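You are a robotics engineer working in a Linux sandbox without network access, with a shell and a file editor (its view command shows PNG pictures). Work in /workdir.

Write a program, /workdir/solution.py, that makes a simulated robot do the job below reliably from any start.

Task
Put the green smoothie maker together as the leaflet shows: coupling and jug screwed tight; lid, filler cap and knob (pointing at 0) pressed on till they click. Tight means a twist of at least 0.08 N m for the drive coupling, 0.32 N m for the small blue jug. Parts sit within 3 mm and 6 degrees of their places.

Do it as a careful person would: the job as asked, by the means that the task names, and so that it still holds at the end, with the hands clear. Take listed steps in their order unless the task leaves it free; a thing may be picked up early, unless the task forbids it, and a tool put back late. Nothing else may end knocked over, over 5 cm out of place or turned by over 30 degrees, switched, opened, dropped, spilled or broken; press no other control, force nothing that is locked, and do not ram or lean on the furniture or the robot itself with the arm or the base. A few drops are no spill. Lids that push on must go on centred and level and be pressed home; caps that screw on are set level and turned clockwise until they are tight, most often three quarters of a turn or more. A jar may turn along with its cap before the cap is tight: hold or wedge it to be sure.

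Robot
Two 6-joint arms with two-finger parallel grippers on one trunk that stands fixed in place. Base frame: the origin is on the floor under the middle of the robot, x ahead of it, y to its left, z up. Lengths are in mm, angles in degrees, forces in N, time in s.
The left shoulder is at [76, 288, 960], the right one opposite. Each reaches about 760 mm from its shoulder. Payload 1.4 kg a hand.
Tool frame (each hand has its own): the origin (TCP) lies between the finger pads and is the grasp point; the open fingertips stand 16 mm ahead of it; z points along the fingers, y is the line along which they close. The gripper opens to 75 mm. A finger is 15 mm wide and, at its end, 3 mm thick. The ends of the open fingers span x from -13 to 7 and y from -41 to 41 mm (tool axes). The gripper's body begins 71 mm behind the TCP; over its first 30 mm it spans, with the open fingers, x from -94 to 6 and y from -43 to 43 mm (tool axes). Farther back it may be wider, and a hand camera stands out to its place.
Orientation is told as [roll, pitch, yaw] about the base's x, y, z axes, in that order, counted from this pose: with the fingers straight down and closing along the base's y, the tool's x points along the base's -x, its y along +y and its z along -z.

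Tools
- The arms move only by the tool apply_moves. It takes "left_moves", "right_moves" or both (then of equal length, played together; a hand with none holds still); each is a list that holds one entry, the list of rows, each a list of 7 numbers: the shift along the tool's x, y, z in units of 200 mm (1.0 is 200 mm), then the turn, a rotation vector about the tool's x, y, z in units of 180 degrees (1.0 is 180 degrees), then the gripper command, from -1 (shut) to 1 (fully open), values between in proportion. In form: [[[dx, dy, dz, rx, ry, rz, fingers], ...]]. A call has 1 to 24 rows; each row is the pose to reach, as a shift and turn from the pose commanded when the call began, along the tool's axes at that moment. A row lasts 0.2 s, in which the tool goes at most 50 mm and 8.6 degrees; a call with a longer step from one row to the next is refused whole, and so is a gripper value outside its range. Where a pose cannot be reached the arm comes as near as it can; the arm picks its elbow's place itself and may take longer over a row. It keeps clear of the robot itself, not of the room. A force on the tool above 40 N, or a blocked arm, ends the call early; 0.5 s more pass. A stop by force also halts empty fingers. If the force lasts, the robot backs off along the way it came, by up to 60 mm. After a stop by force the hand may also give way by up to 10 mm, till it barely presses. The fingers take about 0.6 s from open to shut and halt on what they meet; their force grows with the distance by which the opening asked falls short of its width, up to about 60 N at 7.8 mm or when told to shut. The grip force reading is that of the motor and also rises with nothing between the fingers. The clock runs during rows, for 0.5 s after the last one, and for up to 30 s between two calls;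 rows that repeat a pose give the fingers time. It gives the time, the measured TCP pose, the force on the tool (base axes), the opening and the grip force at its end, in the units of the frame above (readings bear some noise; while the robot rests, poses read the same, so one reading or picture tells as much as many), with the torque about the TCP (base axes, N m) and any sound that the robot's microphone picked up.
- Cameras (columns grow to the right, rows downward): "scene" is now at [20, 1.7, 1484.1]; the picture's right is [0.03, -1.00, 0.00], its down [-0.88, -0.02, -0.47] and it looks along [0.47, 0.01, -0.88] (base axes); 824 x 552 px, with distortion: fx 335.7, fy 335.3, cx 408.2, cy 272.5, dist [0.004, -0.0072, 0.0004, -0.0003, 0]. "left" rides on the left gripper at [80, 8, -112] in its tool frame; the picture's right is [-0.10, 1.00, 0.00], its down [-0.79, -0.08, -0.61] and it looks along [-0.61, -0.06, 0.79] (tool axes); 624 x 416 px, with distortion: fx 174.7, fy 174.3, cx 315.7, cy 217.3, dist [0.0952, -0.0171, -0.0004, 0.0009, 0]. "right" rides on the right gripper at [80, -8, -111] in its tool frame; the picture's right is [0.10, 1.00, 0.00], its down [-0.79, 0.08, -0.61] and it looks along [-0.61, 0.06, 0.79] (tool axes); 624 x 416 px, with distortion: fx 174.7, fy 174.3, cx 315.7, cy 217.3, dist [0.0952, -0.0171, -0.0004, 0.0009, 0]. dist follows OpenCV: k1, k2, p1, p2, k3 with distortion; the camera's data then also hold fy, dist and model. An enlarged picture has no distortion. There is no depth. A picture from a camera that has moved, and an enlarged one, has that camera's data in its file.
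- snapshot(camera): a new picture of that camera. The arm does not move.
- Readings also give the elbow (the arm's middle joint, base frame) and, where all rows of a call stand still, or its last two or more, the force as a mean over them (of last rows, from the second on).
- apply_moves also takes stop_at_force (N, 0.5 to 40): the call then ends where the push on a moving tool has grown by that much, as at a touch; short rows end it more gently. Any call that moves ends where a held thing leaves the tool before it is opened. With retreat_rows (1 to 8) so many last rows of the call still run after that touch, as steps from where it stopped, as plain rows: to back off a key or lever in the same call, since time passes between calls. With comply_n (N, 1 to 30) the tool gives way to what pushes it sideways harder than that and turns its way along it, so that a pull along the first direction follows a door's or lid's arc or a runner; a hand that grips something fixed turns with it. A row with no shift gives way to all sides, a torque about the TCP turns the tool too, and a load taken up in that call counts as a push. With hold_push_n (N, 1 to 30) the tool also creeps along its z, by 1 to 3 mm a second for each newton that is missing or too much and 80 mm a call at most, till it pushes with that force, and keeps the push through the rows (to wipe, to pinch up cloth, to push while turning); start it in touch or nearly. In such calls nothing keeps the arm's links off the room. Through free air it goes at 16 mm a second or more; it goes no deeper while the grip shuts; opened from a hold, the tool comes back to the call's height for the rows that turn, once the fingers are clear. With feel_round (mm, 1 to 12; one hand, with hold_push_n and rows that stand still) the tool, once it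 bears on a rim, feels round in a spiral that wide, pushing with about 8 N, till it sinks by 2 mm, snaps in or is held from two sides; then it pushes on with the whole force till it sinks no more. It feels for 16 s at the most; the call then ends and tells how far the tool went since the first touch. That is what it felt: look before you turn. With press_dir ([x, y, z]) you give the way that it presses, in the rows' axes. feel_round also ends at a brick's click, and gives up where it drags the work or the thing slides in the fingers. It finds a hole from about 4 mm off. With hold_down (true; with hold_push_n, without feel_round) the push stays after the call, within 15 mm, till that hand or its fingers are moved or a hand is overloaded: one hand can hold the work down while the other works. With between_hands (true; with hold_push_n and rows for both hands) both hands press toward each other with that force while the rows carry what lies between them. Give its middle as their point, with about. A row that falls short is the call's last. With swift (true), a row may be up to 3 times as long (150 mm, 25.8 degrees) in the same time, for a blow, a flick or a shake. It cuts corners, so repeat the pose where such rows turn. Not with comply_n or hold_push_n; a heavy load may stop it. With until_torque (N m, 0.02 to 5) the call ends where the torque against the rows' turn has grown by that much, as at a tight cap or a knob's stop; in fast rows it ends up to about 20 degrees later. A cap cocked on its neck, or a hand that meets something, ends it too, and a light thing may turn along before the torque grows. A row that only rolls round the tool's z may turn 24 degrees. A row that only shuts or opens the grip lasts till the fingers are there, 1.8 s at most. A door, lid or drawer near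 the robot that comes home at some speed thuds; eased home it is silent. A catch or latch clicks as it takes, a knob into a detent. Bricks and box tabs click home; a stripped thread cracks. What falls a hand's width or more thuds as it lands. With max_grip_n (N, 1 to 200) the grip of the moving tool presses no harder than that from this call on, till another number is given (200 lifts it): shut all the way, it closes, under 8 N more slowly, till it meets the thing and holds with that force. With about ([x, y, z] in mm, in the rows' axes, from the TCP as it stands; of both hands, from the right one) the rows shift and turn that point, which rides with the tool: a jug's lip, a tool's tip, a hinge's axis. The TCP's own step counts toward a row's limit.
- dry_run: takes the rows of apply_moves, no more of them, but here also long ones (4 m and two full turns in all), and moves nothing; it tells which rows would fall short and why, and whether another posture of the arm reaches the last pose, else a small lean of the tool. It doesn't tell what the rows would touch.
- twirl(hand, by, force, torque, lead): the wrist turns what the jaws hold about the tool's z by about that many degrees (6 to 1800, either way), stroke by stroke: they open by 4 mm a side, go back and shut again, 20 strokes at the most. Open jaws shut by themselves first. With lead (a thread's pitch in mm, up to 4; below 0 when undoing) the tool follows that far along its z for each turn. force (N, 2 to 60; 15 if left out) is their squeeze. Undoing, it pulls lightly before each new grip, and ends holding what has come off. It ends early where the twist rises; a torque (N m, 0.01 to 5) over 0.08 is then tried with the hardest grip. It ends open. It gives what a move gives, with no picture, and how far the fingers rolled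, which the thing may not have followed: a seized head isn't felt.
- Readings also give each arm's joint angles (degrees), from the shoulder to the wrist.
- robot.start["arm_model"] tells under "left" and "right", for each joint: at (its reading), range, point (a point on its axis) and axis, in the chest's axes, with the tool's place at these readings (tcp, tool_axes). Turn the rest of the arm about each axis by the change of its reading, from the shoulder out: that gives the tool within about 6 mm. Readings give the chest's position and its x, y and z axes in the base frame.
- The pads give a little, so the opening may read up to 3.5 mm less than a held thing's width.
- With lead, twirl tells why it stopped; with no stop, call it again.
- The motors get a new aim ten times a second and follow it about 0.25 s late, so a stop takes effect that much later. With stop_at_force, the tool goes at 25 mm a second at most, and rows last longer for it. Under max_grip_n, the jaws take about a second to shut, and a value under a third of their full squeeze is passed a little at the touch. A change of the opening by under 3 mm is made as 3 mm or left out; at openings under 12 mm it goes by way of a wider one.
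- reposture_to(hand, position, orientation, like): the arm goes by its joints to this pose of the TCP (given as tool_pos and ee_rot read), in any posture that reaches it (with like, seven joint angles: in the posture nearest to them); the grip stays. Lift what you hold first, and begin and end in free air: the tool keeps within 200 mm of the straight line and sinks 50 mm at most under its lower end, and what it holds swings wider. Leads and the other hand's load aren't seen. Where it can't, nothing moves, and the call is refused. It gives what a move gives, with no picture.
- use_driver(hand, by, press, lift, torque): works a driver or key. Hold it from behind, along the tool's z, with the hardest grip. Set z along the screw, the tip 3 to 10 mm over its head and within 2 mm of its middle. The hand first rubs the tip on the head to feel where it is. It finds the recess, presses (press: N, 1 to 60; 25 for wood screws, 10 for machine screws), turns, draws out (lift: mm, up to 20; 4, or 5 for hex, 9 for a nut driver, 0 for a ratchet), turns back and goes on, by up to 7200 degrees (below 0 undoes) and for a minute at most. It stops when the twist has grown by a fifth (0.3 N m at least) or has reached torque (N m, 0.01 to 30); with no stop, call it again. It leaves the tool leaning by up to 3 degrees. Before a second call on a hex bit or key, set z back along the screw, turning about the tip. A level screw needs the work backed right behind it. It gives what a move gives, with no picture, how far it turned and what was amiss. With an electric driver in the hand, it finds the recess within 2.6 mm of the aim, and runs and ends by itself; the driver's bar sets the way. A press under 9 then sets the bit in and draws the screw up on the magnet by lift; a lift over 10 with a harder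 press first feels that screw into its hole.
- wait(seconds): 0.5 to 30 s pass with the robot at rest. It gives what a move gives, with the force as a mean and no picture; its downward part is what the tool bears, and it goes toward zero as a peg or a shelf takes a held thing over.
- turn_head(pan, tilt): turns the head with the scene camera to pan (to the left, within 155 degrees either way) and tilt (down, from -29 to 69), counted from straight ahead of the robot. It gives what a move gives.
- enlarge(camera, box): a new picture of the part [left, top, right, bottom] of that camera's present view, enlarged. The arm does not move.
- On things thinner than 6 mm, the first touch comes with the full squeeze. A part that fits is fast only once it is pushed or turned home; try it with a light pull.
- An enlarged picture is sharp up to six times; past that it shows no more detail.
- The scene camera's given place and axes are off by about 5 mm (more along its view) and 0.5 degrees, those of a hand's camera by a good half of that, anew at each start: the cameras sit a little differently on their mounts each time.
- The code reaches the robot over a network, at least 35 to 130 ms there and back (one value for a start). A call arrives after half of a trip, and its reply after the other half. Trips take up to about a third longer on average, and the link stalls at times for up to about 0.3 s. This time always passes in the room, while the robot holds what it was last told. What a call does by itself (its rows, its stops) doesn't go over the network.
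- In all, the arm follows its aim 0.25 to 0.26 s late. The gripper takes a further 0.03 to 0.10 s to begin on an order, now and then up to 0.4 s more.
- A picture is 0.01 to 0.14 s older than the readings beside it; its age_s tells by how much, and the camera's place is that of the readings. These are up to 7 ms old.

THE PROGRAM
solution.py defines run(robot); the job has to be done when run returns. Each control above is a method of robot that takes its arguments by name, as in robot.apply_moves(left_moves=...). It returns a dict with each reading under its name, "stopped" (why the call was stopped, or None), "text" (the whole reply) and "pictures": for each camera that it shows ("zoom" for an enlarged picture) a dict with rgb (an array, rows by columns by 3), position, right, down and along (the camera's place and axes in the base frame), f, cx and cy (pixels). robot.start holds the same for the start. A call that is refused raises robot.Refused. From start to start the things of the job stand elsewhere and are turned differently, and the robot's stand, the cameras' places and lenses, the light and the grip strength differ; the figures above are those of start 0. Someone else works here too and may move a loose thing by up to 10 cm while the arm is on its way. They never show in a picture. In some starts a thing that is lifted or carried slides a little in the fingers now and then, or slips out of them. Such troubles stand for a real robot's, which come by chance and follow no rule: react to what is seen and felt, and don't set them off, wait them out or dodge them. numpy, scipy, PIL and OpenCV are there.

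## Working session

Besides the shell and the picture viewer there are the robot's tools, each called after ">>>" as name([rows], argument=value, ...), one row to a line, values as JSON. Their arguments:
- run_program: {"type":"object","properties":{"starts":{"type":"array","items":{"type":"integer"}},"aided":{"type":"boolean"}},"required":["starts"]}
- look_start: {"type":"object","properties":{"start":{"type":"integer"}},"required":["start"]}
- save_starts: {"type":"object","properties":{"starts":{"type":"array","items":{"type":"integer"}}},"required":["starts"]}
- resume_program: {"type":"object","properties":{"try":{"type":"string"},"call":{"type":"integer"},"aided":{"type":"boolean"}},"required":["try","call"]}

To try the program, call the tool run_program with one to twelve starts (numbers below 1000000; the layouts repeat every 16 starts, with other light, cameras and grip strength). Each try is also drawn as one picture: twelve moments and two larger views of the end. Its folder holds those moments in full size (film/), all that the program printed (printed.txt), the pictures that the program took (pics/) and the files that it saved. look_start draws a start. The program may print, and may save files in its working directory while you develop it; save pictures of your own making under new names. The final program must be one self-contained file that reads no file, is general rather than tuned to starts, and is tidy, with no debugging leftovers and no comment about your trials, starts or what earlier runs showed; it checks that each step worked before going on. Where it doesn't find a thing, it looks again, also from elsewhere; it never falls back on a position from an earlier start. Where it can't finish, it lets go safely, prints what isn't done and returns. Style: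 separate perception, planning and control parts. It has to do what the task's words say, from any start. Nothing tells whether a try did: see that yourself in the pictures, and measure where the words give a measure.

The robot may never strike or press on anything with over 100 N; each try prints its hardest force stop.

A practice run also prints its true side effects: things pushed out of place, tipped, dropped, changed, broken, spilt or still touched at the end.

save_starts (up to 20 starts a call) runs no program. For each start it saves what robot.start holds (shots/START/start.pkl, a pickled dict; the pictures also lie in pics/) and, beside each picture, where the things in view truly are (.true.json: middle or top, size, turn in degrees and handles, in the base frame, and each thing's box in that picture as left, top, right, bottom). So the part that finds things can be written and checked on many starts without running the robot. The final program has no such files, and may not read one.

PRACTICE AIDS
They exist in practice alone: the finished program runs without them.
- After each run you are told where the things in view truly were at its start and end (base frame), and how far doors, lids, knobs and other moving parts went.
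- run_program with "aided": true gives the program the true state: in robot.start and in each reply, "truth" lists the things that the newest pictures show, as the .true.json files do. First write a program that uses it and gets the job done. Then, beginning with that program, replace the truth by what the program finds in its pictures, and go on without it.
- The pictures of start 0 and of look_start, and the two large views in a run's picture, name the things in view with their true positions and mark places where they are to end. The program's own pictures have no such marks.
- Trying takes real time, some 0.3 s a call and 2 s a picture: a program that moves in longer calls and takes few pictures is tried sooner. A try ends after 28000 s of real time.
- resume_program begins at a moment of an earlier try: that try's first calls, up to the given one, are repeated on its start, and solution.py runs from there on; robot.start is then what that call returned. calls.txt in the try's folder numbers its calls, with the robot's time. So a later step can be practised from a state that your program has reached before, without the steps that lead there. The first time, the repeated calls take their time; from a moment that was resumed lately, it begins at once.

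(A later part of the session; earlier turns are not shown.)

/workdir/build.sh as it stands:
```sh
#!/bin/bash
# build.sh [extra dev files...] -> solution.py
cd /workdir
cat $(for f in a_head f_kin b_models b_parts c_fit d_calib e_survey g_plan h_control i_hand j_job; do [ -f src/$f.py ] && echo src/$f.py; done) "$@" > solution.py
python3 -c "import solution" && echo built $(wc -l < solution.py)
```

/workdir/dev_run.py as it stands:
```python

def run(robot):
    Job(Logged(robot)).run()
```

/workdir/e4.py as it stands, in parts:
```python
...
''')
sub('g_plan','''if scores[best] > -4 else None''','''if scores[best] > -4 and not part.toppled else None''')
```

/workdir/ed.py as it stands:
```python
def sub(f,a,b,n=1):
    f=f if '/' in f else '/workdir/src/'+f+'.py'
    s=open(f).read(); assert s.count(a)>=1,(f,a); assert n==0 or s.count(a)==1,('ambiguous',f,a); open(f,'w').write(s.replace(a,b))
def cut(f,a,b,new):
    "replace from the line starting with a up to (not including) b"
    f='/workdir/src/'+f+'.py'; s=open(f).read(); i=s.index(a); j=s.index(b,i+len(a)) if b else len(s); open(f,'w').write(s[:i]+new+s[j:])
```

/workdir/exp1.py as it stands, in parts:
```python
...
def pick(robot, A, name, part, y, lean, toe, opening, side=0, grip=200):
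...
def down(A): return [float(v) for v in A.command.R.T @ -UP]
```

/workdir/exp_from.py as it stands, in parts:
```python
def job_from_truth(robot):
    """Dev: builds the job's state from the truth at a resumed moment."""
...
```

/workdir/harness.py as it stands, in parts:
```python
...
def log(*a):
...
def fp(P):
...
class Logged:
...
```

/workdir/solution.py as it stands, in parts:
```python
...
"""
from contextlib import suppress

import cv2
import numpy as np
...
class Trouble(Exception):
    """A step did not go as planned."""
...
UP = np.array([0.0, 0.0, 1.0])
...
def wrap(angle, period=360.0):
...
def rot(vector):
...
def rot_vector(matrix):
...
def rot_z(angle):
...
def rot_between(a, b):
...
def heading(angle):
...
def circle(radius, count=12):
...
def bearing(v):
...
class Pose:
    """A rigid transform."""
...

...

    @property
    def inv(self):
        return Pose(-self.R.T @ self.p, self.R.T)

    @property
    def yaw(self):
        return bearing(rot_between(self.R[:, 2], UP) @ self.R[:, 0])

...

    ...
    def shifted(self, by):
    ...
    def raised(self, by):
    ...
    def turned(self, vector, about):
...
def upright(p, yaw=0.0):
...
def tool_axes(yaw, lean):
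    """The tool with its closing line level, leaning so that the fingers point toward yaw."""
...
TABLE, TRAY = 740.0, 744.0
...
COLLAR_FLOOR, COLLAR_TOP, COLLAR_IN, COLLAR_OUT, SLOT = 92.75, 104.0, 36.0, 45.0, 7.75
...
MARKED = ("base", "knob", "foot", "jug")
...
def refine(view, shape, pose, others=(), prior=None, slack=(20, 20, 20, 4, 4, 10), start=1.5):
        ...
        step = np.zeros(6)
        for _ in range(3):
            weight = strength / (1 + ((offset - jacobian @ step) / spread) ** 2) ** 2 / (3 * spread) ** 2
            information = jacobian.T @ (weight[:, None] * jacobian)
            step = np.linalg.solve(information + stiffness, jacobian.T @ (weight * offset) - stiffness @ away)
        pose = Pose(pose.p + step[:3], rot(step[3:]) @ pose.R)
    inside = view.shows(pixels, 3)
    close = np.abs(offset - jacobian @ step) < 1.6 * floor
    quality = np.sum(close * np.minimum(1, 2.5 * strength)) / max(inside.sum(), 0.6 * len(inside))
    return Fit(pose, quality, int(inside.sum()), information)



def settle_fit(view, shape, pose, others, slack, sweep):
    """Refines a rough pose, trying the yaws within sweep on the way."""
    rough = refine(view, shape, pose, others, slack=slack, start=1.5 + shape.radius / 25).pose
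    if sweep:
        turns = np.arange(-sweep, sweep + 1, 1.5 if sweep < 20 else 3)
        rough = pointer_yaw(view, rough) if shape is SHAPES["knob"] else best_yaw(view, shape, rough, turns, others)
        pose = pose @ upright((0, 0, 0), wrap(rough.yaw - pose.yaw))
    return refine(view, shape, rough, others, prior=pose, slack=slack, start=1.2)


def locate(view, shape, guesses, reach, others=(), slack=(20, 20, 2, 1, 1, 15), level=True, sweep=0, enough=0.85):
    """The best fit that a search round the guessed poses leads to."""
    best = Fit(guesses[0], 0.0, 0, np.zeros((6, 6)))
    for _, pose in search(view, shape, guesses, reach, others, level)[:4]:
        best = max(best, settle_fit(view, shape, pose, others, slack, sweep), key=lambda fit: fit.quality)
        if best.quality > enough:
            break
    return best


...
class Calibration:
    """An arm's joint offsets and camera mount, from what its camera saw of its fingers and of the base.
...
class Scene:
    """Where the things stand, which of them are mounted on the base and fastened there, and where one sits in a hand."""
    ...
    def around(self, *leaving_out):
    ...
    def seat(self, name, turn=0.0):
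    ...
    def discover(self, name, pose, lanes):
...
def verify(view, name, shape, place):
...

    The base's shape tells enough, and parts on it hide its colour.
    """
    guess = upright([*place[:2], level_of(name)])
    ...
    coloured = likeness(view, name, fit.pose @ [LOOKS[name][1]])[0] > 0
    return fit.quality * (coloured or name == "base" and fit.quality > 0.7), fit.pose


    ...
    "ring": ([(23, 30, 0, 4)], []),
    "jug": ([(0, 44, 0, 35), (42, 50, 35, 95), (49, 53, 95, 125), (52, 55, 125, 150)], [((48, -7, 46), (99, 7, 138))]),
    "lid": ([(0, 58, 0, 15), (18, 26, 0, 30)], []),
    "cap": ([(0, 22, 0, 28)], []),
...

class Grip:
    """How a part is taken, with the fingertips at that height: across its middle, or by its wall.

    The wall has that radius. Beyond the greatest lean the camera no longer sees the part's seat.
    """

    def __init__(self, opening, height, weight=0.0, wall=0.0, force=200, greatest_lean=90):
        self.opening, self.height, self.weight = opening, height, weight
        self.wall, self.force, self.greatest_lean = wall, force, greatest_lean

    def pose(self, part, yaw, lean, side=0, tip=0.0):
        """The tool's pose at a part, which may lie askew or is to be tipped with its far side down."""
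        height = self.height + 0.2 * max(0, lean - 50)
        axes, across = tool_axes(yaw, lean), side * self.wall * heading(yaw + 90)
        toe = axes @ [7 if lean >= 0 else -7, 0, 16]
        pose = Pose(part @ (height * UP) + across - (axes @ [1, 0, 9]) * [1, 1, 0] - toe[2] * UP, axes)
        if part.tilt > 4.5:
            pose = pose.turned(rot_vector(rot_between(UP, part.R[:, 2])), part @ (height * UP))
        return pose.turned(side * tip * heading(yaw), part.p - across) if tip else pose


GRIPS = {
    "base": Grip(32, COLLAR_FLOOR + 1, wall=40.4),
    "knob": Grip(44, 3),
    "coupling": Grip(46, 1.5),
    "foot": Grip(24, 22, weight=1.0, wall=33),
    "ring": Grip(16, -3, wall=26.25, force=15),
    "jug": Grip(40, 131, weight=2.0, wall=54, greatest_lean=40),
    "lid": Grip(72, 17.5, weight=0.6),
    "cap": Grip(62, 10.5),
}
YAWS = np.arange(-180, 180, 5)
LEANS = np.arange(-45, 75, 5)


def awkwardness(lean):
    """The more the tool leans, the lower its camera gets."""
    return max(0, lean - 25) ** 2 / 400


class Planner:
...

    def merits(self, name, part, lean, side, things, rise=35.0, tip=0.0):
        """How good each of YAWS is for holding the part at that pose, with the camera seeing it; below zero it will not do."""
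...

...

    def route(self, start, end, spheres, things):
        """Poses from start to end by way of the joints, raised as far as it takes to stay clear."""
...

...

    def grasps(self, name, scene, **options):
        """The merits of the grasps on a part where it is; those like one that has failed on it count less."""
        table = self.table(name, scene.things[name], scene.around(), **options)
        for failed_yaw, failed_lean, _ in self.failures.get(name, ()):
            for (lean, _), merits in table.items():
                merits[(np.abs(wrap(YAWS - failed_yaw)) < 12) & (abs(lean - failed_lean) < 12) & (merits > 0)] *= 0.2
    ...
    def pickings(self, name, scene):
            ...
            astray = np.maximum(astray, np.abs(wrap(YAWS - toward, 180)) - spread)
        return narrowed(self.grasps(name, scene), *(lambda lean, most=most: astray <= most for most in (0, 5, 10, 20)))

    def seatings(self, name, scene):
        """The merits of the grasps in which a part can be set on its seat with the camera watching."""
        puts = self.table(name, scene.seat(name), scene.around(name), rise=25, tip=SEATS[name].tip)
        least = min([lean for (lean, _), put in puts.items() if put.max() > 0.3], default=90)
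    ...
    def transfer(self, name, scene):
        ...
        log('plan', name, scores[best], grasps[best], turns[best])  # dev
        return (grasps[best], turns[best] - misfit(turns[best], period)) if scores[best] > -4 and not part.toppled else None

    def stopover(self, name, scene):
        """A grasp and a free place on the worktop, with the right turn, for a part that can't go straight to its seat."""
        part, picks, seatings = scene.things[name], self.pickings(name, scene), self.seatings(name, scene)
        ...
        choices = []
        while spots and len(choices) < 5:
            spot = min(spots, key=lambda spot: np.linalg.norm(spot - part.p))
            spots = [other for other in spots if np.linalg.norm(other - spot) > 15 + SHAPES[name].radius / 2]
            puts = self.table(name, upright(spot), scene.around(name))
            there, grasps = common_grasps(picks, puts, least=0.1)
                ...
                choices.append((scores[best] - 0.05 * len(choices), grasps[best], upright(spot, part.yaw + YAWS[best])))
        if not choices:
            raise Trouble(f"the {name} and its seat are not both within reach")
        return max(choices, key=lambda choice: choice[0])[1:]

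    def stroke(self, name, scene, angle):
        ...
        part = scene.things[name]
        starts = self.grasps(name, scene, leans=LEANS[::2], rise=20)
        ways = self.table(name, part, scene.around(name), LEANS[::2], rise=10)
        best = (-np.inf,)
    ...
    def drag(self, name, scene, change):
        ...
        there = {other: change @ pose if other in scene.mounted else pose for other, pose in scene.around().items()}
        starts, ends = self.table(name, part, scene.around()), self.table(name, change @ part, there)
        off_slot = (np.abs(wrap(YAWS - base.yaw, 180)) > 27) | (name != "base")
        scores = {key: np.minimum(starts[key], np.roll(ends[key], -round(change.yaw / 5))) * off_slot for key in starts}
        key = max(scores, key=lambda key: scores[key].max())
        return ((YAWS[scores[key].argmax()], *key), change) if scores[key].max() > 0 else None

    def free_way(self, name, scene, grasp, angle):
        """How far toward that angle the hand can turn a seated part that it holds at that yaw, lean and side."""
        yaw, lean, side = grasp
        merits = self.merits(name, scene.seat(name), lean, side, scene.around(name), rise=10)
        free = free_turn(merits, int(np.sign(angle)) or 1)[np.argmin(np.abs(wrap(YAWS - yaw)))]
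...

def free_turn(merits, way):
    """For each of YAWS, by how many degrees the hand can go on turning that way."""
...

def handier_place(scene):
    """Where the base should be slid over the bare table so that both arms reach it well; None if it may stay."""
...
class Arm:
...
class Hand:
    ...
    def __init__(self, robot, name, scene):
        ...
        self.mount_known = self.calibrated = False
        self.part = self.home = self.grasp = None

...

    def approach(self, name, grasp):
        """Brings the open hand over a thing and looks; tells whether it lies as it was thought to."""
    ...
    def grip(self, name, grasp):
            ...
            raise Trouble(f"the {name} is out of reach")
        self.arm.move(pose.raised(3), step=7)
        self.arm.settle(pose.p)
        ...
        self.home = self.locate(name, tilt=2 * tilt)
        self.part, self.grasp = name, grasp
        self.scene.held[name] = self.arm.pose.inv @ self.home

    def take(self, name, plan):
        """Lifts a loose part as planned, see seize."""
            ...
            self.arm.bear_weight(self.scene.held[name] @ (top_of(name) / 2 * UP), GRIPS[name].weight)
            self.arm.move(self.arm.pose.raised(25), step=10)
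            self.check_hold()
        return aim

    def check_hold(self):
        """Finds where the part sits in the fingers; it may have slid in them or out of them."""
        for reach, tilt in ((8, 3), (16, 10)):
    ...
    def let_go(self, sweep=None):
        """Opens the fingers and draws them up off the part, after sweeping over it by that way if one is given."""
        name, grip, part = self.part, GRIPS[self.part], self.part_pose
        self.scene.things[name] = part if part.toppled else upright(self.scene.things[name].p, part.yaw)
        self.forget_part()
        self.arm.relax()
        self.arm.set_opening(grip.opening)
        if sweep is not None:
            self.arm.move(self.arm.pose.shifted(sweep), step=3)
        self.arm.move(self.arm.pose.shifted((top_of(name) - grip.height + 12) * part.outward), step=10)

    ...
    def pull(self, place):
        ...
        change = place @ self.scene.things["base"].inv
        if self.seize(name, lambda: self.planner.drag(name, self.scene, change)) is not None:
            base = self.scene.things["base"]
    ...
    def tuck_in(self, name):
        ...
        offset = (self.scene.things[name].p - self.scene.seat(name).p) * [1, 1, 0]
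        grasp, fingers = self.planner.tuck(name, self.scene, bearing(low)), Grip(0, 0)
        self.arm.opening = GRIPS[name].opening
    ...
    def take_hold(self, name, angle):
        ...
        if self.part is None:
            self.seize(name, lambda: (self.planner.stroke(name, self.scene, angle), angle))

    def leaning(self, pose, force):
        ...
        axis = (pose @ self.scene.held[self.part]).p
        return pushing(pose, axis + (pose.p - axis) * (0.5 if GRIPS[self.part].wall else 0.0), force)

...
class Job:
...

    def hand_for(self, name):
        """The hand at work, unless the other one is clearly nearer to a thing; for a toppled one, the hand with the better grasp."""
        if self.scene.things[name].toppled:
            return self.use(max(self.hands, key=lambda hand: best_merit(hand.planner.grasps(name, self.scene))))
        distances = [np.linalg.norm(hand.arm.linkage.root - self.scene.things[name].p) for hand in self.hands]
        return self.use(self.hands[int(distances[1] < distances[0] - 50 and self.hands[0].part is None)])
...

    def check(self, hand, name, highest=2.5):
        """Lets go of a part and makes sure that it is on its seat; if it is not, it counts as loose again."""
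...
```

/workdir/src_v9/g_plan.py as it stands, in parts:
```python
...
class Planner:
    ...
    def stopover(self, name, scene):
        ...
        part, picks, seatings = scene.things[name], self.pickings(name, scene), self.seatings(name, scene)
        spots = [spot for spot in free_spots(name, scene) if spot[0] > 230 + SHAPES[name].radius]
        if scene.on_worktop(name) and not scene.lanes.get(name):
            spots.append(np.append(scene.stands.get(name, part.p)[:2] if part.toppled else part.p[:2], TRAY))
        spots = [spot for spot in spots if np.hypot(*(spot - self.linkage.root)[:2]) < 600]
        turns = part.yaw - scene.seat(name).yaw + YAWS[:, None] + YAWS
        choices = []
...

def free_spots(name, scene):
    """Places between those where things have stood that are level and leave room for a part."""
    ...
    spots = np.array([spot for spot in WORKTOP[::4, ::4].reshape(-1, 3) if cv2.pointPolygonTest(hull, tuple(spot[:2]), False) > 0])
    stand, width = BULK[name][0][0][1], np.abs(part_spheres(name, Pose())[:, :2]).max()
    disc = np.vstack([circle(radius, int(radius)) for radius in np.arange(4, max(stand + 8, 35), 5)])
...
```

View /workdir/runs/044_start215/film.png

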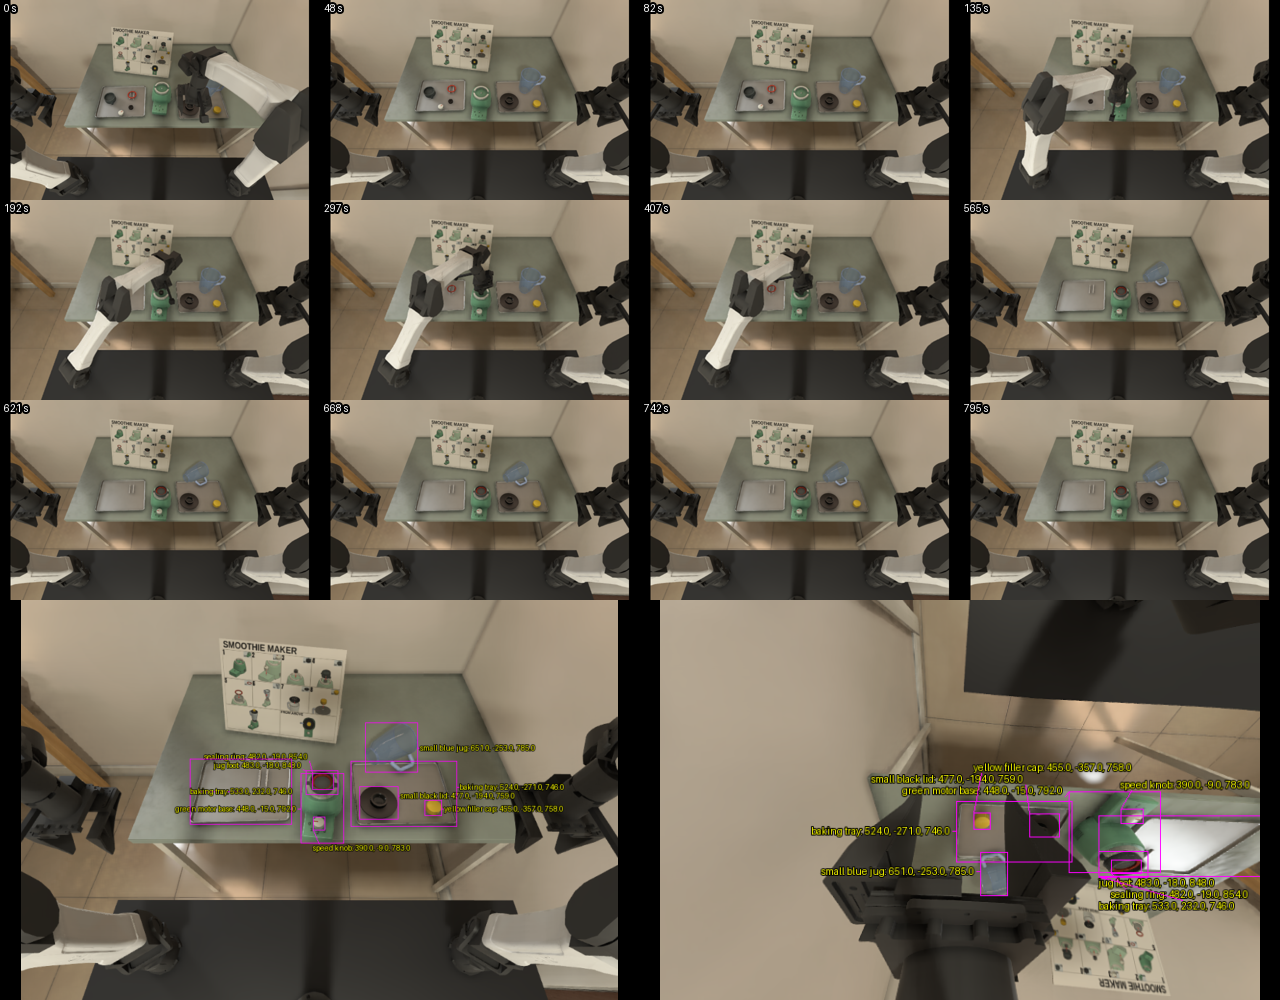

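```bash
cd /workdir; cat > e5.py <<'E'
from ed import *
sub('a_head','''    @property
    def outward(self):
        """The way in which the fingers come off a part at this pose."""
        return self.R[:, 2] if self.toppled else UP

''','')
sub('g_plan','''    "jug": ([(0, 44, 0, 35), (42, 50, 35, 95), (49, 53, 95, 125), (52, 55, 125, 150)], [((48, -7, 46), (99, 7, 138))]),
''','''    "jug": ([(26, 31, 0, 12), (26, 44, 12, 35), (42, 50, 35, 95), (49, 53, 95, 125), (52, 55, 125, 150)],
            [((48, -7, 46), (99, 7, 138))]),
''')
cut('g_plan','class Grip:','YAWS = ','''class Grip:
    """How a part is taken, with the fingertips at that height: across its middle, or by its wall.

    The wall has that radius. The fingers come from the part's top (end 1) or, on a toppled part, from its bottom (end -1).
    Beyond the greatest lean the camera no longer sees the part's seat.
    """

    def __init__(self, name, opening, height, weight=0.0, wall=0.0, force=200, greatest_lean=90, end=1):
        self.name, self.opening, self.height, self.weight = name, opening, height, weight
        self.wall, self.force, self.greatest_lean, self.end = wall, force, greatest_lean, end
        self.depth = top_of(name) - height if end > 0 else height

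    def outward(self, part):
        """The way in which the fingers come off a part at that pose."""
        return self.end * part.R[:, 2] if part.toppled else UP

    def way_off(self, part, gap):
        """The shift that takes the fingertips off the part and leaves a gap."""
        return (self.depth + gap) * self.outward(part)

    def pose(self, part, yaw, lean, side=0, tip=0.0):
        """The tool's pose at a part, which may lie askew or is to be tipped with its far side down."""
        middle = part @ ((self.height + self.end * 0.2 * max(0, lean - 50)) * UP)
        axes, across = tool_axes(yaw, lean), side * self.wall * heading(yaw + 90)
        toe = axes @ [7 if lean >= 0 else -7, 0, 16]
        pose = Pose(middle + across - (axes @ [1, 0, 9]) * [1, 1, 0] - toe[2] * UP, axes)
        if part.tilt > 4.5:
            pose = pose.turned(rot_vector(rot_between(UP, self.end * part.R[:, 2])), middle)
        return pose.turned(side * tip * heading(yaw), part.p - across) if tip else pose


GRIPS = {grip.name: grip for grip in (
    Grip("base", 32, COLLAR_FLOOR + 1, wall=40.4),
    Grip("knob", 44, 3),
    Grip("coupling", 46, 1.5),
    Grip("foot", 24, 22, weight=1.0, wall=33),
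    Grip("ring", 16, -3, wall=26.25, force=15),
    Grip("jug", 40, 131, weight=2.0, wall=54, greatest_lean=40),
    Grip("lid", 72, 17.5, weight=0.6),
    Grip("cap", 62, 10.5),
)}
NECK = Grip("jug", 26, 10, weight=2.0, wall=28, end=-1)
''')
cut('g_plan','    def merits(','    def route(','''    def merits(self, grip, part, lean, side, things, rise=35.0, tip=0.0):
        """How good each of YAWS is for holding the part at that pose, with the camera seeing it; below zero it will not do."""
        poses, outward = [grip.pose(part, yaw, lean, side, tip) for yaw in YAWS], grip.outward(part)
        reach = np.array([min(self.margin(pose) - 5, self.margin(pose.shifted(rise * outward)) - 1) for pose in poses])
        merit = np.minimum(reach / 15, 1)
        near = np.flatnonzero(reach > 0)
        if len(near):
            spheres = placed(hand_spheres(grip.opening, self.side, 9), [poses[i] for i in near])
            withdrawn = clearance(spheres + [*40 * outward, 0], things if part.toppled else {"robot": Pose()})
            gap = (np.minimum(clearance(spheres, things), withdrawn) - 3) / 8
            merit[near] = np.minimum(merit[near], gap) * 0.6 + 0.4 * merit[near] * (gap > 0)
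            if part.p[2] < TRAY + 50:
                screens = {other: pose for other, pose in things.items() if other not in (grip.name, "table")}
                merit[near] *= np.where(room(SIGHT_LINE, [poses[i] for i in near], screens) > 0, 1, 0.2)
        straight = np.cos(np.radians(YAWS - bearing(part.p - self.linkage.root)))
        return np.where(merit > 0, merit + 0.1 * (1 + straight) + 0.15 * np.cos(np.radians(2 * lean - 30)), -1.0)

    def table(self, grip, part, things, leans=LEANS, **options):
        sides = (-1, 1) if grip.wall else (0,)
        return {(lean, side): self.merits(grip, part, lean, side, things, **options) for lean in leans for side in sides}

''')
sub('g_plan','''    def grasps(self, name, scene, **options):
        """The merits of the grasps on a part where it is; those like one that has failed on it count less."""
        table = self.table(name, scene.things[name], scene.around(), **options)
        for failed_yaw, failed_lean, _ in self.failures.get(name, ()):
''','''    def grasps(self, grip, scene, **options):
        """The merits of the grasps on a part where it is; those like one that has failed on it count less."""
        table = self.table(grip, scene.things[grip.name], scene.around(), **options)
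        for failed_yaw, failed_lean, _ in self.failures.get(grip, ()):
''')
sub('g_plan','narrowed(self.grasps(name, scene),','narrowed(self.grasps(GRIPS[name], scene),')
sub('g_plan','puts = self.table(name, scene.seat(name),','puts = self.table(GRIPS[name], scene.seat(name),')
sub('g_plan','puts = self.table(name, upright(spot),','puts = self.table(GRIPS[name], upright(spot),')
sub('g_plan','starts = self.grasps(name, scene, leans','starts = self.grasps(GRIPS[name], scene, leans')
sub('g_plan','ways = self.table(name, part,','ways = self.table(GRIPS[name], part,')
sub('g_plan','self.table(name, part, scene.around()), self.table(name, change @ part, there)','self.table(GRIPS[name], part, scene.around()), self.table(GRIPS[name], change @ part, there)')
sub('g_plan','merits = self.merits(name, scene.seat(name),','merits = self.merits(GRIPS[name], scene.seat(name),')
sub('j_job','hand.planner.grasps(name, self.scene)','hand.planner.grasps(GRIPS[name], self.scene)')
E
python3 e5.py; ./build.sh harness.py dev_run.py
cat > t75.py <<'E'
from solution import *
import solution, time; solution.log = lambda *a: None
P={s:Planner(Calibration(s,Pose())) for s in (1,-1)}
def lying(p,toward,side,tilt=83): return Pose(p, rot_z(toward)@rot([0,tilt,0])@rot_z(61*side))
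cases={215:(lying((632,-177,789),-57,-1,89),(483,-18,174),(477,-194),(455,-357),(572,-305)),
       179:(lying((708,-139,796),59,-1,88),(426,-88,36),(569,-155),(679,-278),(715,-185))}
def scene(k):
    j,b,l,c,st=cases[k]; S=Scene(); S.discover('base',upright((*b[:2],740),b[2]),[]); S.discover('lid',upright((*l,744)),[]); S.discover('cap',upright((*c,744)),[]); S.discover('jug',upright((*st,744)),[]); S.discover('jug',j,[]); return S
if __name__=='__main__':
  for k in cases:
    S=scene(k)
    for nm,g in (('mouth',GRIPS['jug']),('neck',NECK)):
        for s in (-1,1):
            t=time.time(); T=P[s].grasps(g,S); print(k,nm,s,' '.join('%d:%.1f'%(l,max(T[l,-1].max(),T[l,1].max())) for l in LEANS if max(T[l,-1].max(),T[l,1].max())>0),'%.1fs'%(time.time()-t))
E
python3 t75.py; grep "^plan" runs/044_start215/log.txt | tail -3;  grep "^find jug" runs/044_start215/log.txt | tail -12 | cut -c1-100
```

```text
built 2357
215 mouth -1  1.0s
215 mouth 1  0.8s
215 neck -1  1.2s
215 neck 1  1.0s
179 mouth -1  0.8s
179 mouth 1  0.8s
179 neck -1 -45:0.6 -40:0.6 -35:0.6 -30:0.6 -25:0.5 -20:0.6 -15:0.7 -10:0.8 -5:1.0 0:1.1 5:1.2 10:0.8 35:0.8 40:1.3 45:1.1 50:1.0 55:0.9 60:0.8 65:0.7 70:0.6 1.2s
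179 neck 1  0.8s
plan stop jug [536. 246. 744.] -inf (np.int64(-180), np.int64(-45), -1) -180
plan stop jug [488. 258. 744.] -inf (np.int64(-180), np.int64(-45), -1) -180
plan stop jug [560. 282. 744.] -inf (np.int64(-180), np.int64(-45), -1) -180
find jug [ 608. -189.] [551.1 -72.9 745.6] yaw -38.1 tilt 0.2 q 0.00 true jug [ 669.  -241.3  700. ]
find jug [ 695. -276.] [ 800.1 -242.9  745.3] yaw -86.3 tilt 0.7 q 0.00 true jug [ 669.  -241.3  700
find jug [ 631.9 -177.4] [ 644.6 -180.3  789. ] yaw -118.7 tilt 89.3 q 0.00 true jug [ 669.  -241.3 
find jug [ 629. -228.] [ 644.  -180.3  789.3] yaw -118.7 tilt 89.3 q 0.00 true jug [ 669.  -241.3  7
find jug [ 631.9 -177.4] [ 644.6 -180.4  789. ] yaw -118.7 tilt 89.3 q 0.00 true jug [ 669.  -241.3 
find jug [ 629. -228.] [ 643.9 -180.2  789.4] yaw -118.7 tilt 89.3 q 0.00 true jug [ 669.  -241.3  7
find jug [ 631.9 -177.4] [ 644.8 -180.4  788.8] yaw -118.7 tilt 89.3 q 0.00 true jug [ 669.  -241.3 
find jug [ 629. -228.] [ 643.9 -180.2  789.5] yaw -118.7 tilt 89.3 q 0.00 true jug [ 669.  -241.3  7
find jug [ 631.9 -177.4] [ 644.8 -180.4  788.8] yaw -118.7 tilt 89.3 q 0.00 true jug [ 669.  -241.3 
find jug [ 629. -228.] [ 643.9 -180.2  789.5] yaw -118.7 tilt 89.3 q 0.00 true jug [ 669.  -241.3  7
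find jug [ 631.9 -177.4] [ 644.7 -180.4  788.8] yaw -118.7 tilt 89.3 q 0.00 true jug [ 669.  -241.3 
find jug [ 629. -228.] [ 643.9 -180.2  789.5] yaw -118.7 tilt 89.3 q 0.00 true jug [ 669.  -241.3  7
```

```bash
cd /workdir; cat > t76.py <<'E'
import sys, json, glob, time
from solution import *
import solution; solution.log = lambda *a: None
def truth(k):
    for f in glob.glob('shots/%d/pics/*scene.true.json'%k): tr=json.load(open(f))
    return tr if isinstance(tr,list) else tr['things']
P={s:Planner(Calibration(s,Pose())) for s in (1,-1)}
ACROSS=Grip('jug',75,10,end=-1)
def best(g,S,leans): return max(best_merit(P[s].table(g,S.things['jug'],S.around(),leans,rise=30)) for s in (-1,1))
def states(seed,n):
    rng=np.random.default_rng(seed)
    while n:
        k=rng.integers(16); tr=truth(k); S=Scene()
        for nm in ('base','jug','lid','cap'):
            t=true_pose(tr,nm)
            if t is not None: S.discover(nm,t,[])
        if len(S.things)<6: continue
        b=S.things['base']
        if b.p[0]>515: S.things['base']=b.shifted([500-b.p[0],0,0])
        mid=S.things['jug'].p+rng.uniform(40,120)*heading(rng.uniform(0,360)); a=rng.uniform(-180,180)
        J=toppled_jug(mid,a,rng.choice([-1,1]))
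        if room(part_spheres('jug',Pose()),[J],S.around('jug','table'))[0]<0: continue
        S.things['jug']=J; n-=1; yield k,mid,a,S
if __name__=='__main__':
  R=[]
  for k,mid,a,S in states(int(sys.argv[1]),40):
    r=[best(GRIPS['jug'],S,np.arange(-45,75,10)),best(NECK,S,np.arange(-45,75,10)),best(ACROSS,S,np.arange(-90,91,10))]; R.append(r)
    if r[0]<0.2: print(k,np.round(mid[:2]),round(a),np.round(r,1),flush=True)
  R=np.array(R)>0.2; print('M',R[:,0].mean(),'M|W',(R[:,0]|R[:,1]).mean(),'M|N',(R[:,0]|R[:,2]).mean(),'all',R.any(1).mean())
E
OMP_NUM_THREADS=1 python3 t76.py 1 > /tmp/a.txt & OMP_NUM_THREADS=1 python3 t76.py 2 > /tmp/b.txt; wait; cat /tmp/a.txt /tmp/b.txt
python3 - <<'E'
from t75 import *
from t76 import ACROSS
for k in cases:
    S=scene(k); T=P[-1].table(ACROSS,S.things['jug'],S.around(),np.arange(-90,91,10)); print(k,{int(l):round(m.max(),1) for (l,_),m in T.items() if m.max()>0})
E
```

```text
10 [ 568. -357.] 14 [-1.   0.6  1. ]
5 [ 624. -385.] 44 [-1.   0.7  1. ]
14 [ 609. -326.] -28 [-1.   0.6  0.7]
4 [ 657. -399.] 48 [-1.   0.7  1. ]
13 [ 644. -340.] -57 [-1.   0.6  0.7]
11 [ 625. -382.] -4 [-1.   0.6  1. ]
13 [ 681. -267.] 45 [-1.   0.6  1. ]
3 [ 720. -276.] -50 [-1.   0.5  0.7]
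0 [ 791. -209.] -77 [-1. -1. -1.]
0 [ 777. -196.] -86 [-1. -1. -1.]
13 [ 641. -339.] 47 [-1.   0.7  1. ]
5 [ 663. -423.] -19 [-1.   0.6  0.7]
8 [ 633. -361.] 38 [-1.   0.6  1. ]
2 [753. -87.] 4 [-1.   0.6  0.7]
0 [ 732. -145.] 13 [-1.   0.6  0.7]
1 [ 669. -276.] 36 [-1.   0.6  0.7]
6 [ 551. -255.] -41 [-1.   0.6  0.7]
0 [ 722. -150.] -31 [-1. -1. -1.]
M 0.55 M|W 0.925 M|N 0.925 all 0.925
8 [ 672. -359.] -22 [-1.   0.6  1. ]
14 [ 590. -355.] -1 [-1.   0.6  1. ]
0 [ 799. -133.] -18 [-1.   0.6  0.8]
3 [693. -86.] 54 [-1.   0.6  0.8]
9 [ 708. -342.] 72 [-1.   0.9  1. ]
6 [ 583. -372.] -53 [-1.   0.6  0.7]
10 [ 620. -336.] 42 [-1.   0.6  1. ]
2 [ 748. -161.] 92 [-1.   0.7  0.5]
5 [ 617. -527.] -54 [-1.   0.6  0.7]
2 [ 759. -149.] -68 [-1.   0.4  0.5]
6 [ 595. -300.] 16 [-1.   0.6  0.7]
2 [ 666. -283.] -16 [-1.   0.6  1. ]
13 [ 629. -308.] 42 [-1.   0.6  1. ]
M 0.675 M|W 1.0 M|N 1.0 all 1.0
215 {80: np.float64(0.8), 90: np.float64(0.6)}
179 {-50: np.float64(0.6), -40: np.float64(1.0)}
```

```bash
cd /workdir; cat > e6.py <<'E'
from ed import *
sub('e_survey','''    The base's shape tells enough, and parts on it hide its colour.
''','''    The shape alone tells enough for the base, whose colour is hidden by parts on it, and for the jug on its side.
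''')
sub('e_survey','''(coloured or name == "base" and fit.quality > 0.7)''','''(coloured or fit.quality > 0.7 and (name == "base" or fit.pose.toppled))''')
sub('g_plan','NECK = Grip("jug", 26, 10, weight=2.0, wall=28, end=-1)','NECK = Grip("jug", 75, 10, weight=2.0, end=-1)')
sub('g_plan','''if scores[best] > -4 and not part.toppled else None''','''if scores[best] > -4 else None''')
sub('g_plan','''for a part that can't go straight to its seat."""''','''for a part that can't go straight to its seat; or None."""''')
sub('g_plan','''        while spots and len(choices) < 5:
''','''        while spots and len(choices) < 5 and best_merit(picks) > 0.1:
''')
sub('g_plan','''        if not choices:
            raise Trouble(f"the {name} and its seat are not both within reach")
        return max(choices, key=lambda choice: choice[0])[1:]
''','''        return max(choices, key=lambda choice: choice[0])[1:] if choices else None

    def turnabout(self, name, scene):
        """A grasp on the neck of the toppled jug, and where to lay it down with its mouth more toward this arm; or None."""
        def remoteness(pose):
            return abs(np.hypot(*(pose @ (250 * UP) - self.linkage.root)[:2]) - 330)

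        picks = {key: pick for key, pick in self.grasps(NECK, scene, leans=np.arange(-90, 91, 10)).items() if pick.max() > 0.2}
        places = [place for place in resting_places(name, scene) if remoteness(place) < remoteness(scene.things[name]) - 40]
        for place in sorted(places, key=remoteness) if picks else ():
            puts = {key: self.merits(NECK, place, *key, scene.around(name)) for key in picks}
            merit, grasp = lasting_grasp(picks, puts, wrap(place.yaw - scene.things[name].yaw))
            if merit > 0.2:
                log('plan turn', merit, grasp, fp(place), bearing(place.R[:, 2]))  # dev
                return grasp, place
        return None
''')
cut('g_plan','''        off_slot = ''','''    def free_way(''','''        off_slot = (np.abs(wrap(YAWS - base.yaw, 180)) > 27) | (name != "base")
        merit, grasp = lasting_grasp({key: start * off_slot for key, start in starts.items()}, ends, change.yaw)
        return (grasp, change) if merit > 0 else None

''')
sub('g_plan','''def free_turn(''','''def lasting_grasp(starts, ends, turn):
    """The best grasp that has merit both before and after a turn about the upright, as (merit, grasp)."""
    merits = {key: np.minimum(starts[key], np.roll(ends[key], -round(turn / 5))) for key in starts}
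    key = max(merits, key=lambda key: merits[key].max())
    return merits[key].max(), (YAWS[merits[key].argmax()], *key)


def free_turn(''')
sub('g_plan','''def handier_place(''','''def resting_places(name, scene):
    """Poses in which a toppled part lies clear of the other things, near where it lies or last stood."""
    part = scene.things[name]
    middle = part @ (top_of(name) / 2 * UP)
    back = (scene.stands.get(name, middle) - middle) * [1, 1, 0]
    shifts = [back * share + aside for share in (0, 0.5, 1) for aside in (np.zeros(3), *circle(40, 4))]
    places = [part.turned(turn * UP, middle).shifted(shift) for turn in range(-150, 151, 30) for shift in shifts]
    gaps = room(part_spheres(name, Pose()), places, scene.around(name, "table"))
    return [place for place, gap in zip(places, gaps) if gap > 15]


def handier_place(''')
# ---- hand
sub('i_hand','self.part = self.home = self.grasp = None','self.part = self.home = self.grip = self.grasp = None')
cut('i_hand','    def approach(','        self.arm.move(pose.raised(3), step=7)','''    def approach(self, grip, grasp):
        """Brings the open hand over a thing and looks; tells whether it lies as it was thought to."""
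        name, expected = grip.name, self.scene.things[grip.name]
        self.arm.opening = grip.opening
        pose = grip.pose(expected, *grasp).shifted(grip.way_off(expected, 14))
        self.travel(pose if name in self.scene.mounted and name != "base" else pose @ Pose((0, 0, -18)))
        try:
            found = self.locate(name, reach=25, tilt=4.0 if expected.toppled else max(2.0, expected.tilt))
        except Trouble:
            self.scene.lose(name)
            raise
        return expected.gap(found)[0] < 12 and (name not in MARKED or abs(wrap(expected.yaw - found.yaw)) < 6)

    def seize(self, grip, plan):
        """Grips a thing. plan gives a grasp and an aim, or None; the aim is handed on, or None if there was no plan."""
        for _ in range(3):
            choice = plan()
            if choice is None:
                return None
            if self.approach(grip, choice[0]):
                break
        self.planner.failures.setdefault(grip, []).append(choice[0])
        self.close_on(grip, choice[0])
        self.planner.failures[grip].pop()
        return choice[1]

    def close_on(self, grip, grasp):
        """Lowers the open fingers round a thing that they are over and shuts them."""
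        name, part = grip.name, self.scene.things[grip.name]
        hover, tilt = grip.pose(part, *grasp).shifted(grip.way_off(part, 6)), 4.0 if part.tilt > 3 else 1.5
        if hover.gap(self.arm.pose)[0] > 10:
            self.arm.move(hover)
            self.locate(name, tilt=tilt)
        pose = grip.pose(self.scene.things[name], *grasp)
        if self.planner.margin(pose) < -1:
            raise Trouble(f"the {name} is out of reach")
''')
sub('i_hand','self.part, self.grasp = name, grasp','self.part, self.grip, self.grasp = name, grip, grasp')
cut('i_hand','    def take(','            self.arm.move(self.arm.pose.raised(25), step=10)\n            self.check_hold()','''    def take(self, grip, plan):
        """Lifts a loose part as planned, see seize."""
        aim = self.seize(grip, plan)
        if aim is not None:
            self.arm.bear_weight(self.scene.held[self.part] @ (top_of(self.part) / 2 * UP), grip.weight)
''')
sub('i_hand','''    def check_hold(self):
''','''    def relocate(self, grip, plan):
        """Takes a loose part and sets it down elsewhere on the worktop, as planned."""
        place = self.take(grip, plan)
        if place is None:
            raise Trouble(f"the {grip.name} and its seat are not both within reach")
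        self.put_down(place)

    def check_hold(self):
''')
sub('i_hand','''        name, grip, part = self.part, GRIPS[self.part], self.part_pose
''','''        name, part = self.part, self.part_pose
''')
sub('i_hand','''        self.arm.set_opening(grip.opening)
        if sweep''','''        self.arm.set_opening(self.grip.opening)
        if sweep''')
sub('i_hand','self.arm.pose.shifted((top_of(name) - grip.height + 12) * part.outward)','self.arm.pose.shifted(self.grip.way_off(part, 12))')
sub('i_hand','if self.seize(name, lambda: self.planner.drag','if self.seize(GRIPS[name], lambda: self.planner.drag')
sub('i_hand','self.seize(name, lambda: (self.planner.stroke','self.seize(GRIPS[name], lambda: (self.planner.stroke')
sub('i_hand','(0.5 if GRIPS[self.part].wall else 0.0)','(0.5 if self.grip.wall else 0.0)')
sub('i_hand','grasp, fingers = self.planner.tuck(name, self.scene, bearing(low)), Grip(0, 0)','grasp, fingers = self.planner.tuck(name, self.scene, bearing(low)), Grip(name, 0, 0)')
# ---- job
cut('j_job','    def hand_for(','        distances =','''    def hand_for(self, name):
        """The hand at work, unless the other one is clearly nearer to a thing."""
''')
cut('j_job','''        for _ in range(3):
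            hand = self.hand_for(name)''','    def check(','''        for _ in range(3):
            if name == "jug":
                self.stand_up(name)
            hand = self.hand_for(name)
            if name in self.scene.mounted:
                return hand
            turn = hand.take(GRIPS[name], partial(hand.planner.transfer, name, self.scene))
            if turn is not None:
                hand.set_in(turn)
                return hand
            self.look_round()
            hand = self.hand_for(name)
            hand.relocate(GRIPS[name], partial(hand.planner.stopover, name, self.scene))
        raise Trouble(f"the {name} can't be brought to its seat")

    def stand_up(self, name):
        """If the jug has toppled, stands it up by its rim; where no hand can get at that, it is first turned by its neck."""
        for _ in range(4):
            if not self.scene.things[name].toppled:
                return
            ways = [(hand, GRIPS[name], partial(hand.planner.stopover, name, self.scene)) for hand in self.hands]
            ways += [(hand, NECK, partial(hand.planner.turnabout, name, self.scene)) for hand in self.hands]
            for hand, grip, plan in ways:
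                if plan():
                    self.use(hand).relocate(grip, plan)
                    break
            else:
                break
        raise Trouble(f"the {name} lies out of reach")

''')
sub('a_head','from contextlib import suppress\n','from contextlib import suppress\nfrom functools import partial\n')
E
python3 e6.py; ./build.sh harness.py dev_run.py
cat > t77.py <<'E'
from t75 import *
import solution; solution.log=print
for k in cases:
    S=scene(k)
    for it in range(3):
        t=time.time(); r=P[-1].turnabout('jug',S); print(k,'%.1fs'%(time.time()-t))
        if not r: break
        S.things['jug']=r[1]; m=best_merit(P[-1].grasps(GRIPS['jug'],S)); print('mouth merit',m)
        if m>0.2: break
E
python3 t77.py; python3 t73.py 044_start215
```

```text
built 2410
plan turn 0.6313220780920186 (np.int64(70), np.int64(90), 0) [ 646.  -238.2  789. ] yaw -178.0 tilt 89.0 -117.0
215 1.3s
mouth merit 1.3218338038201
plan turn 0.9462871013853414 (np.int64(90), np.int64(-40), 0) [ 689.5 -204.8  796. ] yaw 28.0 tilt 88.0 89.0
179 1.8s
mouth merit -1.0
179 2.5s
044_start215
   112 0.00>0.80/0.26 [ 643. -180.  790.] ax-57 l-0.1 1s
   113 0.00>0.81/0.78 [ 644. -180.  789.] ax-57 l-0.1 1s
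   119 0.00>0.82/0.78 [ 644. -180.  789.] ax-57 l-0.1 1s
   124 0.00>0.81/0.77 [ 645. -180.  789.] ax-57 l-0.1 1s
   125 0.00>0.81/0.77 [ 644. -180.  790.] ax-57 l-0.1 1s
   129 0.00>0.82/0.78 [ 645. -180.  789.] ax-57 l-0.1 1s
   130 0.00>0.81/0.78 [ 644. -180.  789.] ax-57 l-0.1 1s
   134 0.00>0.81/0.77 [ 645. -180.  789.] ax-57 l-0.1 1s
   135 0.00>0.81/0.78 [ 644. -180.  789.] ax-57 l-0.1 1s
   139 0.00>0.81/0.78 [ 645. -180.  789.] ax-57 l-0.1 1s
```

```bash
cd /workdir; cat > e7.py <<'E'
from ed import *
cut('g_plan','def resting_places(','def handier_place(','''def resting_places(name, scene):
    """Poses on the worktop in which a toppled part lies clear of the other things."""
    part = scene.things[name]
    middle = part @ (top_of(name) / 2 * UP)
    shifts = (spots_between([*scene.places, middle], 13) - middle) * [1, 1, 0]
    places = [part.turned(turn * UP, middle).shifted(shift) for turn in range(-150, 151, 30) for shift in shifts]
    gaps = room(part_spheres(name, Pose()), places, scene.around(name, "table"))
    return [place for place, gap in zip(places, gaps) if gap > 15]


''')
cut('g_plan','def free_spots(','    stand, width =','''def spots_between(places, stride):
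    """Points of the worktop that lie between places which are known to be on it."""
    hull = cv2.convexHull(np.float32(places)[:, :2].copy())
    spots = WORKTOP[::stride, ::stride].reshape(-1, 3)
    return spots[[cv2.pointPolygonTest(hull, tuple(spot[:2]), True) > -stride for spot in spots]]


def free_spots(name, scene):
    """Places between those where things have stood that are level and leave room for a part."""
    spots = spots_between(scene.places, 4)
''')
cut('g_plan','    def turnabout(','        for place in sorted(places, key=remoteness)','''    def turnabout(self, name, scene):
        """A grasp on the neck of the toppled jug, and where to lay it down with its mouth nearer to an arm; or None."""
        def remoteness(pose):
            return min(abs(np.hypot(*(pose @ (250 * UP) - Linkage(side).root)[:2]) - 330) for side in (-1, 1))

        picks = {key: pick for key, pick in self.grasps(NECK, scene, leans=np.arange(-90, 91, 10)).items() if pick.max() > 0.2}
        places = [place for place in resting_places(name, scene) if remoteness(place) < remoteness(scene.things[name]) - 40
                  and np.hypot(*(place.p - self.linkage.root)[:2]) < 620]
''')
E
python3 e7.py; ./build.sh harness.py dev_run.py
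cat > t78.py <<'E'
from t76 import *
import t75
class Bare:
    def plain(s,p): return np.zeros(p.shape[:-1],bool)
def chain(S):
    S.worktop=Bare(); out=[]
    for it in range(4):
        for s in (-1,1):
            if P[s].stopover('jug',S): return out+['UP%d'%s]
        for s in (-1,1):
            r=P[s].turnabout('jug',S)
            if r: break
        if not r: return out+['STUCK', *['m%.1f'%best_merit(P[s].grasps(GRIPS['jug'],S)) for s in (-1,1)]]
        S.things['jug']=r[1]; out.append('%d:%s>%s@%d'%(s,tuple(map(int,r[0][:2])),np.round((r[1]@(75*UP))[:2]),bearing(r[1].R[:,2])))
    return out+['LONG']
def full(S,k):
    tr=truth(k)
    for nm in ('knob','coupling','foot','ring'):
        t=true_pose(tr,nm)
        if t is not None: S.places.append(t.p)
    for nm in ('knob','coupling','foot','ring'): S.mount(nm)
    return S
if __name__=='__main__':
    if sys.argv[1]=='1':
        for k,l in ((215,7),(179,3)): t=time.time(); print(k,chain(full(t75.scene(k),l)),'%.0fs'%(time.time()-t),flush=True)
    for k,mid,a,S in states(int(sys.argv[1]),24):
        t=time.time(); print(k,np.round(mid[:2]),round(a),*chain(full(S,k)),'%.0fs'%(time.time()-t),flush=True)
E
OMP_NUM_THREADS=1 timeout 560 python3 t78.py 1 > /tmp/a.txt 2>&1 & OMP_NUM_THREADS=1 timeout 560 python3 t78.py 2 > /tmp/b.txt 2>&1; wait; cat /tmp/a.txt /tmp/b.txt
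```

```text
built 2416
215 ['-1:(70, 90)>[ 608. -297.]@-117', 'UP-1'] 6s
179 ['-1:(100, -50)>[374. 210.]@89', 'STUCK', 'm-1.0', 'm1.3'] 10s
7 [ 641. -213.] 162 UP-1 3s
10 [ 568. -357.] 14 -1:(10, -50)>[413. 249.]@73 1:(-70, 90)>[491. 288.]@133 STUCK m-1.0 m1.3 14s
2 [ 708. -114.] -86 1:(-130, -50)>[296.  54.]@-115 1:(55, 50)>[296. 171.]@-115 STUCK m0.9 m1.2 17s
12 [ 496. -257.] 173 UP-1 2s
1 [ 598. -233.] -122 UP-1 3s
5 [ 624. -385.] 44 -1:(50, -40)>[491. 132.]@44 1:(-135, 70)>[491.  93.]@-105 UP-1 16s
7 [ 647. -349.] -166 UP-1 3s
11 [ 626. -390.] 51 -1:(-120, 90)>[452. 171.]@110 STUCK m-1.0 m1.3 10s
9 [ 613. -449.] -127 UP-1 2s
8 [ 637. -385.] -111 UP-1 2s
8 [ 663. -266.] 128 UP-1 2s
4 [ 562. -489.] 110 UP-1 2s
14 [ 609. -326.] -28 -1:(0, -50)>[413. 171.]@62 1:(-115, 90)>[452. 288.]@122 STUCK m-1.0 m1.3 15s
12 [ 586. -312.] -157 UP-1 2s
11 [ 511. -387.] -178 UP-1 2s
4 [ 657. -399.] 48 -1:(90, -50)>[452. 171.]@137 UP-1 8s
13 [ 644. -340.] -57 -1:(-45, -50)>[452. 210.]@63 1:(-105, 90)>[452. 327.]@123 STUCK m-1.0 m1.3 15s
8 [ 671. -294.] -92 UP-1 2s
4 [ 597. -399.] 95 UP-1 2s
5 [ 648. -455.] 99 UP-1 3s
11 [ 625. -382.] -4 -1:(10, -50)>[452. 210.]@115 STUCK m-1.0 m1.3 10s
7 [ 606. -357.] -135 UP-1 3s
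13 [ 681. -267.] 45 -1:(55, -40)>[452. 210.]@45 1:(-105, 90)>[491. 288.]@135 STUCK m-1.0 m1.3 13s
3 [ 720. -276.] -50 -1:(-60, -50)>[296. 288.]@69 STUCK m-1.0 m1.3 9s
13 [ 636. -314.] -147 UP-1 2s
5 [ 601. -349.] -160 UP-1 3s
5 [ 626. -491.] 99 UP-1 3s
8 [ 672. -359.] -22 -1:(-5, -40)>[491. 210.]@37 1:(-150, 80)>[491. 249.]@-112 UP-1 14s
14 [ 590. -355.] -1 -1:(15, -40)>[413. 171.]@59 1:(-120, 90)>[452. 288.]@119 STUCK m-1.0 m1.3 15s
0 [ 799. -133.] -18 -1:(-30, -40)>[335. 171.]@72 STUCK m-1.0 m1.3 10s
12 [ 583. -374.] -175 UP-1 2s
0 [ 732. -231.] -140 STUCK m1.3 m-1.0 6s
10 [ 642. -398.] 106 UP-1 3s
3 [693. -76.] -142 STUCK m1.3 m1.0 7s
4 [ 631. -515.] -138 UP-1 2s
8 [ 689. -353.] -93 UP-1 2s
13 [ 708. -272.] -84 UP-1 2s
3 [693. -86.] 54 -1:(45, -40)>[296. 288.]@84 STUCK m-1.0 m1.3 11s
1 [ 602. -427.] 138 UP-1 2s
12 [ 609. -240.] 119 UP-1 3s
6 [ 508. -373.] 82 UP-1 2s
8 [ 601. -353.] -95 UP-1 1s
9 [ 708. -342.] 72 -1:(105, -40)>[452. 132.]@71 1:(-70, 90)>[491. 249.]@131 STUCK m-1.0 m1.3 18s
8 [ 676. -342.] -92 UP-1 2s
1 [ 719. -345.] -119 UP-1 2s
9 [ 665. -345.] -119 UP-1 3s
6 [ 583. -372.] -53 -1:(-25, -50)>[413. 132.]@67 1:(-80, 80)>[452. 327.]@127 STUCK m-1.0 m1.3 16s
10 [ 620. -336.] 42 -1:(30, -50)>[413. 249.]@72 1:(-115, 80)>[413. 171.]@-137 UP-1 11s
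```

```bash
cd /workdir; cat > e8.py <<'E'
from ed import *
sub('g_plan','''        spots = [spot for spot in free_spots(name, scene) if spot[0] > 230 + SHAPES[name].radius]
''','''        spots = [spot for spot in free_spots(name, scene)
                 if spot[0] > 230 + SHAPES[name].radius and np.hypot(*(spot - self.linkage.root)[:2]) < 570]
''')
sub('g_plan','''        spots = [spot for spot in spots if np.hypot(*(spot - self.linkage.root)[:2]) < 600]
''','')
sub('g_plan','''        for place in sorted(places, key=remoteness) if picks else ():
''','''        places.sort(key=lambda place: remoteness(place) + 0.3 * place.gap(scene.things[name])[0])
        for place in places if picks else ():
''')
E
python3 e8.py
cat > exp11.py <<'E'

ORIG = {7: [(542, 311), (574, 174), (438, 225), (479, 171), (570, -305)], 3: [(279, 299), (355, 177), (220, 129), (290, 108), (713, -157)],
        11: [(568, 185), (560, 82), (431, 264), (465, 79), (555, -420)]}
def run(robot):
    job = job_from_truth(Logged(robot))
    job.scene.places += [np.array([*p, 744.]) for p in ORIG[LAYOUT]]
    job.scene.stands['jug'] = job.scene.places[-1]
    print(job.attempt(job.stand_up, 'jug'))
E
(cat exp11.py; echo "LAYOUT = 7") > /tmp/x.py; ./build.sh harness.py exp_from.py /tmp/x.py; grep -A8 "TROUBLE jug stopped" runs/036_start179/log.txt | cut -c1-60
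```

```text
built 2439
TROUBLE jug stopped in row 8 (right hand): the held thing le
  #638 t636.1 apply  r rows 1 p[653.4 -96.6 956.4] F[-0.9  0
  #639 t641.5 apply  r rows 24 p[ 304.6 -431.1  996.2] F[1.4
  #640 t643.0 apply  r rows 5 p[ 230.7 -427.9  998.5] F[ 1.6
  #641 t643.8 repos {'hand': 'right', 'position': [230.7, -4
  #642 t644.6 repos {'hand': 'left', 'position': [228.0, 426
  #643 t645.6 turn_ {'pan': 0, 'tilt': 57} 
find base [388.  -57.7] [388.2 -57.7 735.9] yaw 41.8 tilt 0.
find jug [658.9 -38.4] [671.9   4.4 743.8] yaw 0.1 tilt 0.2 
```

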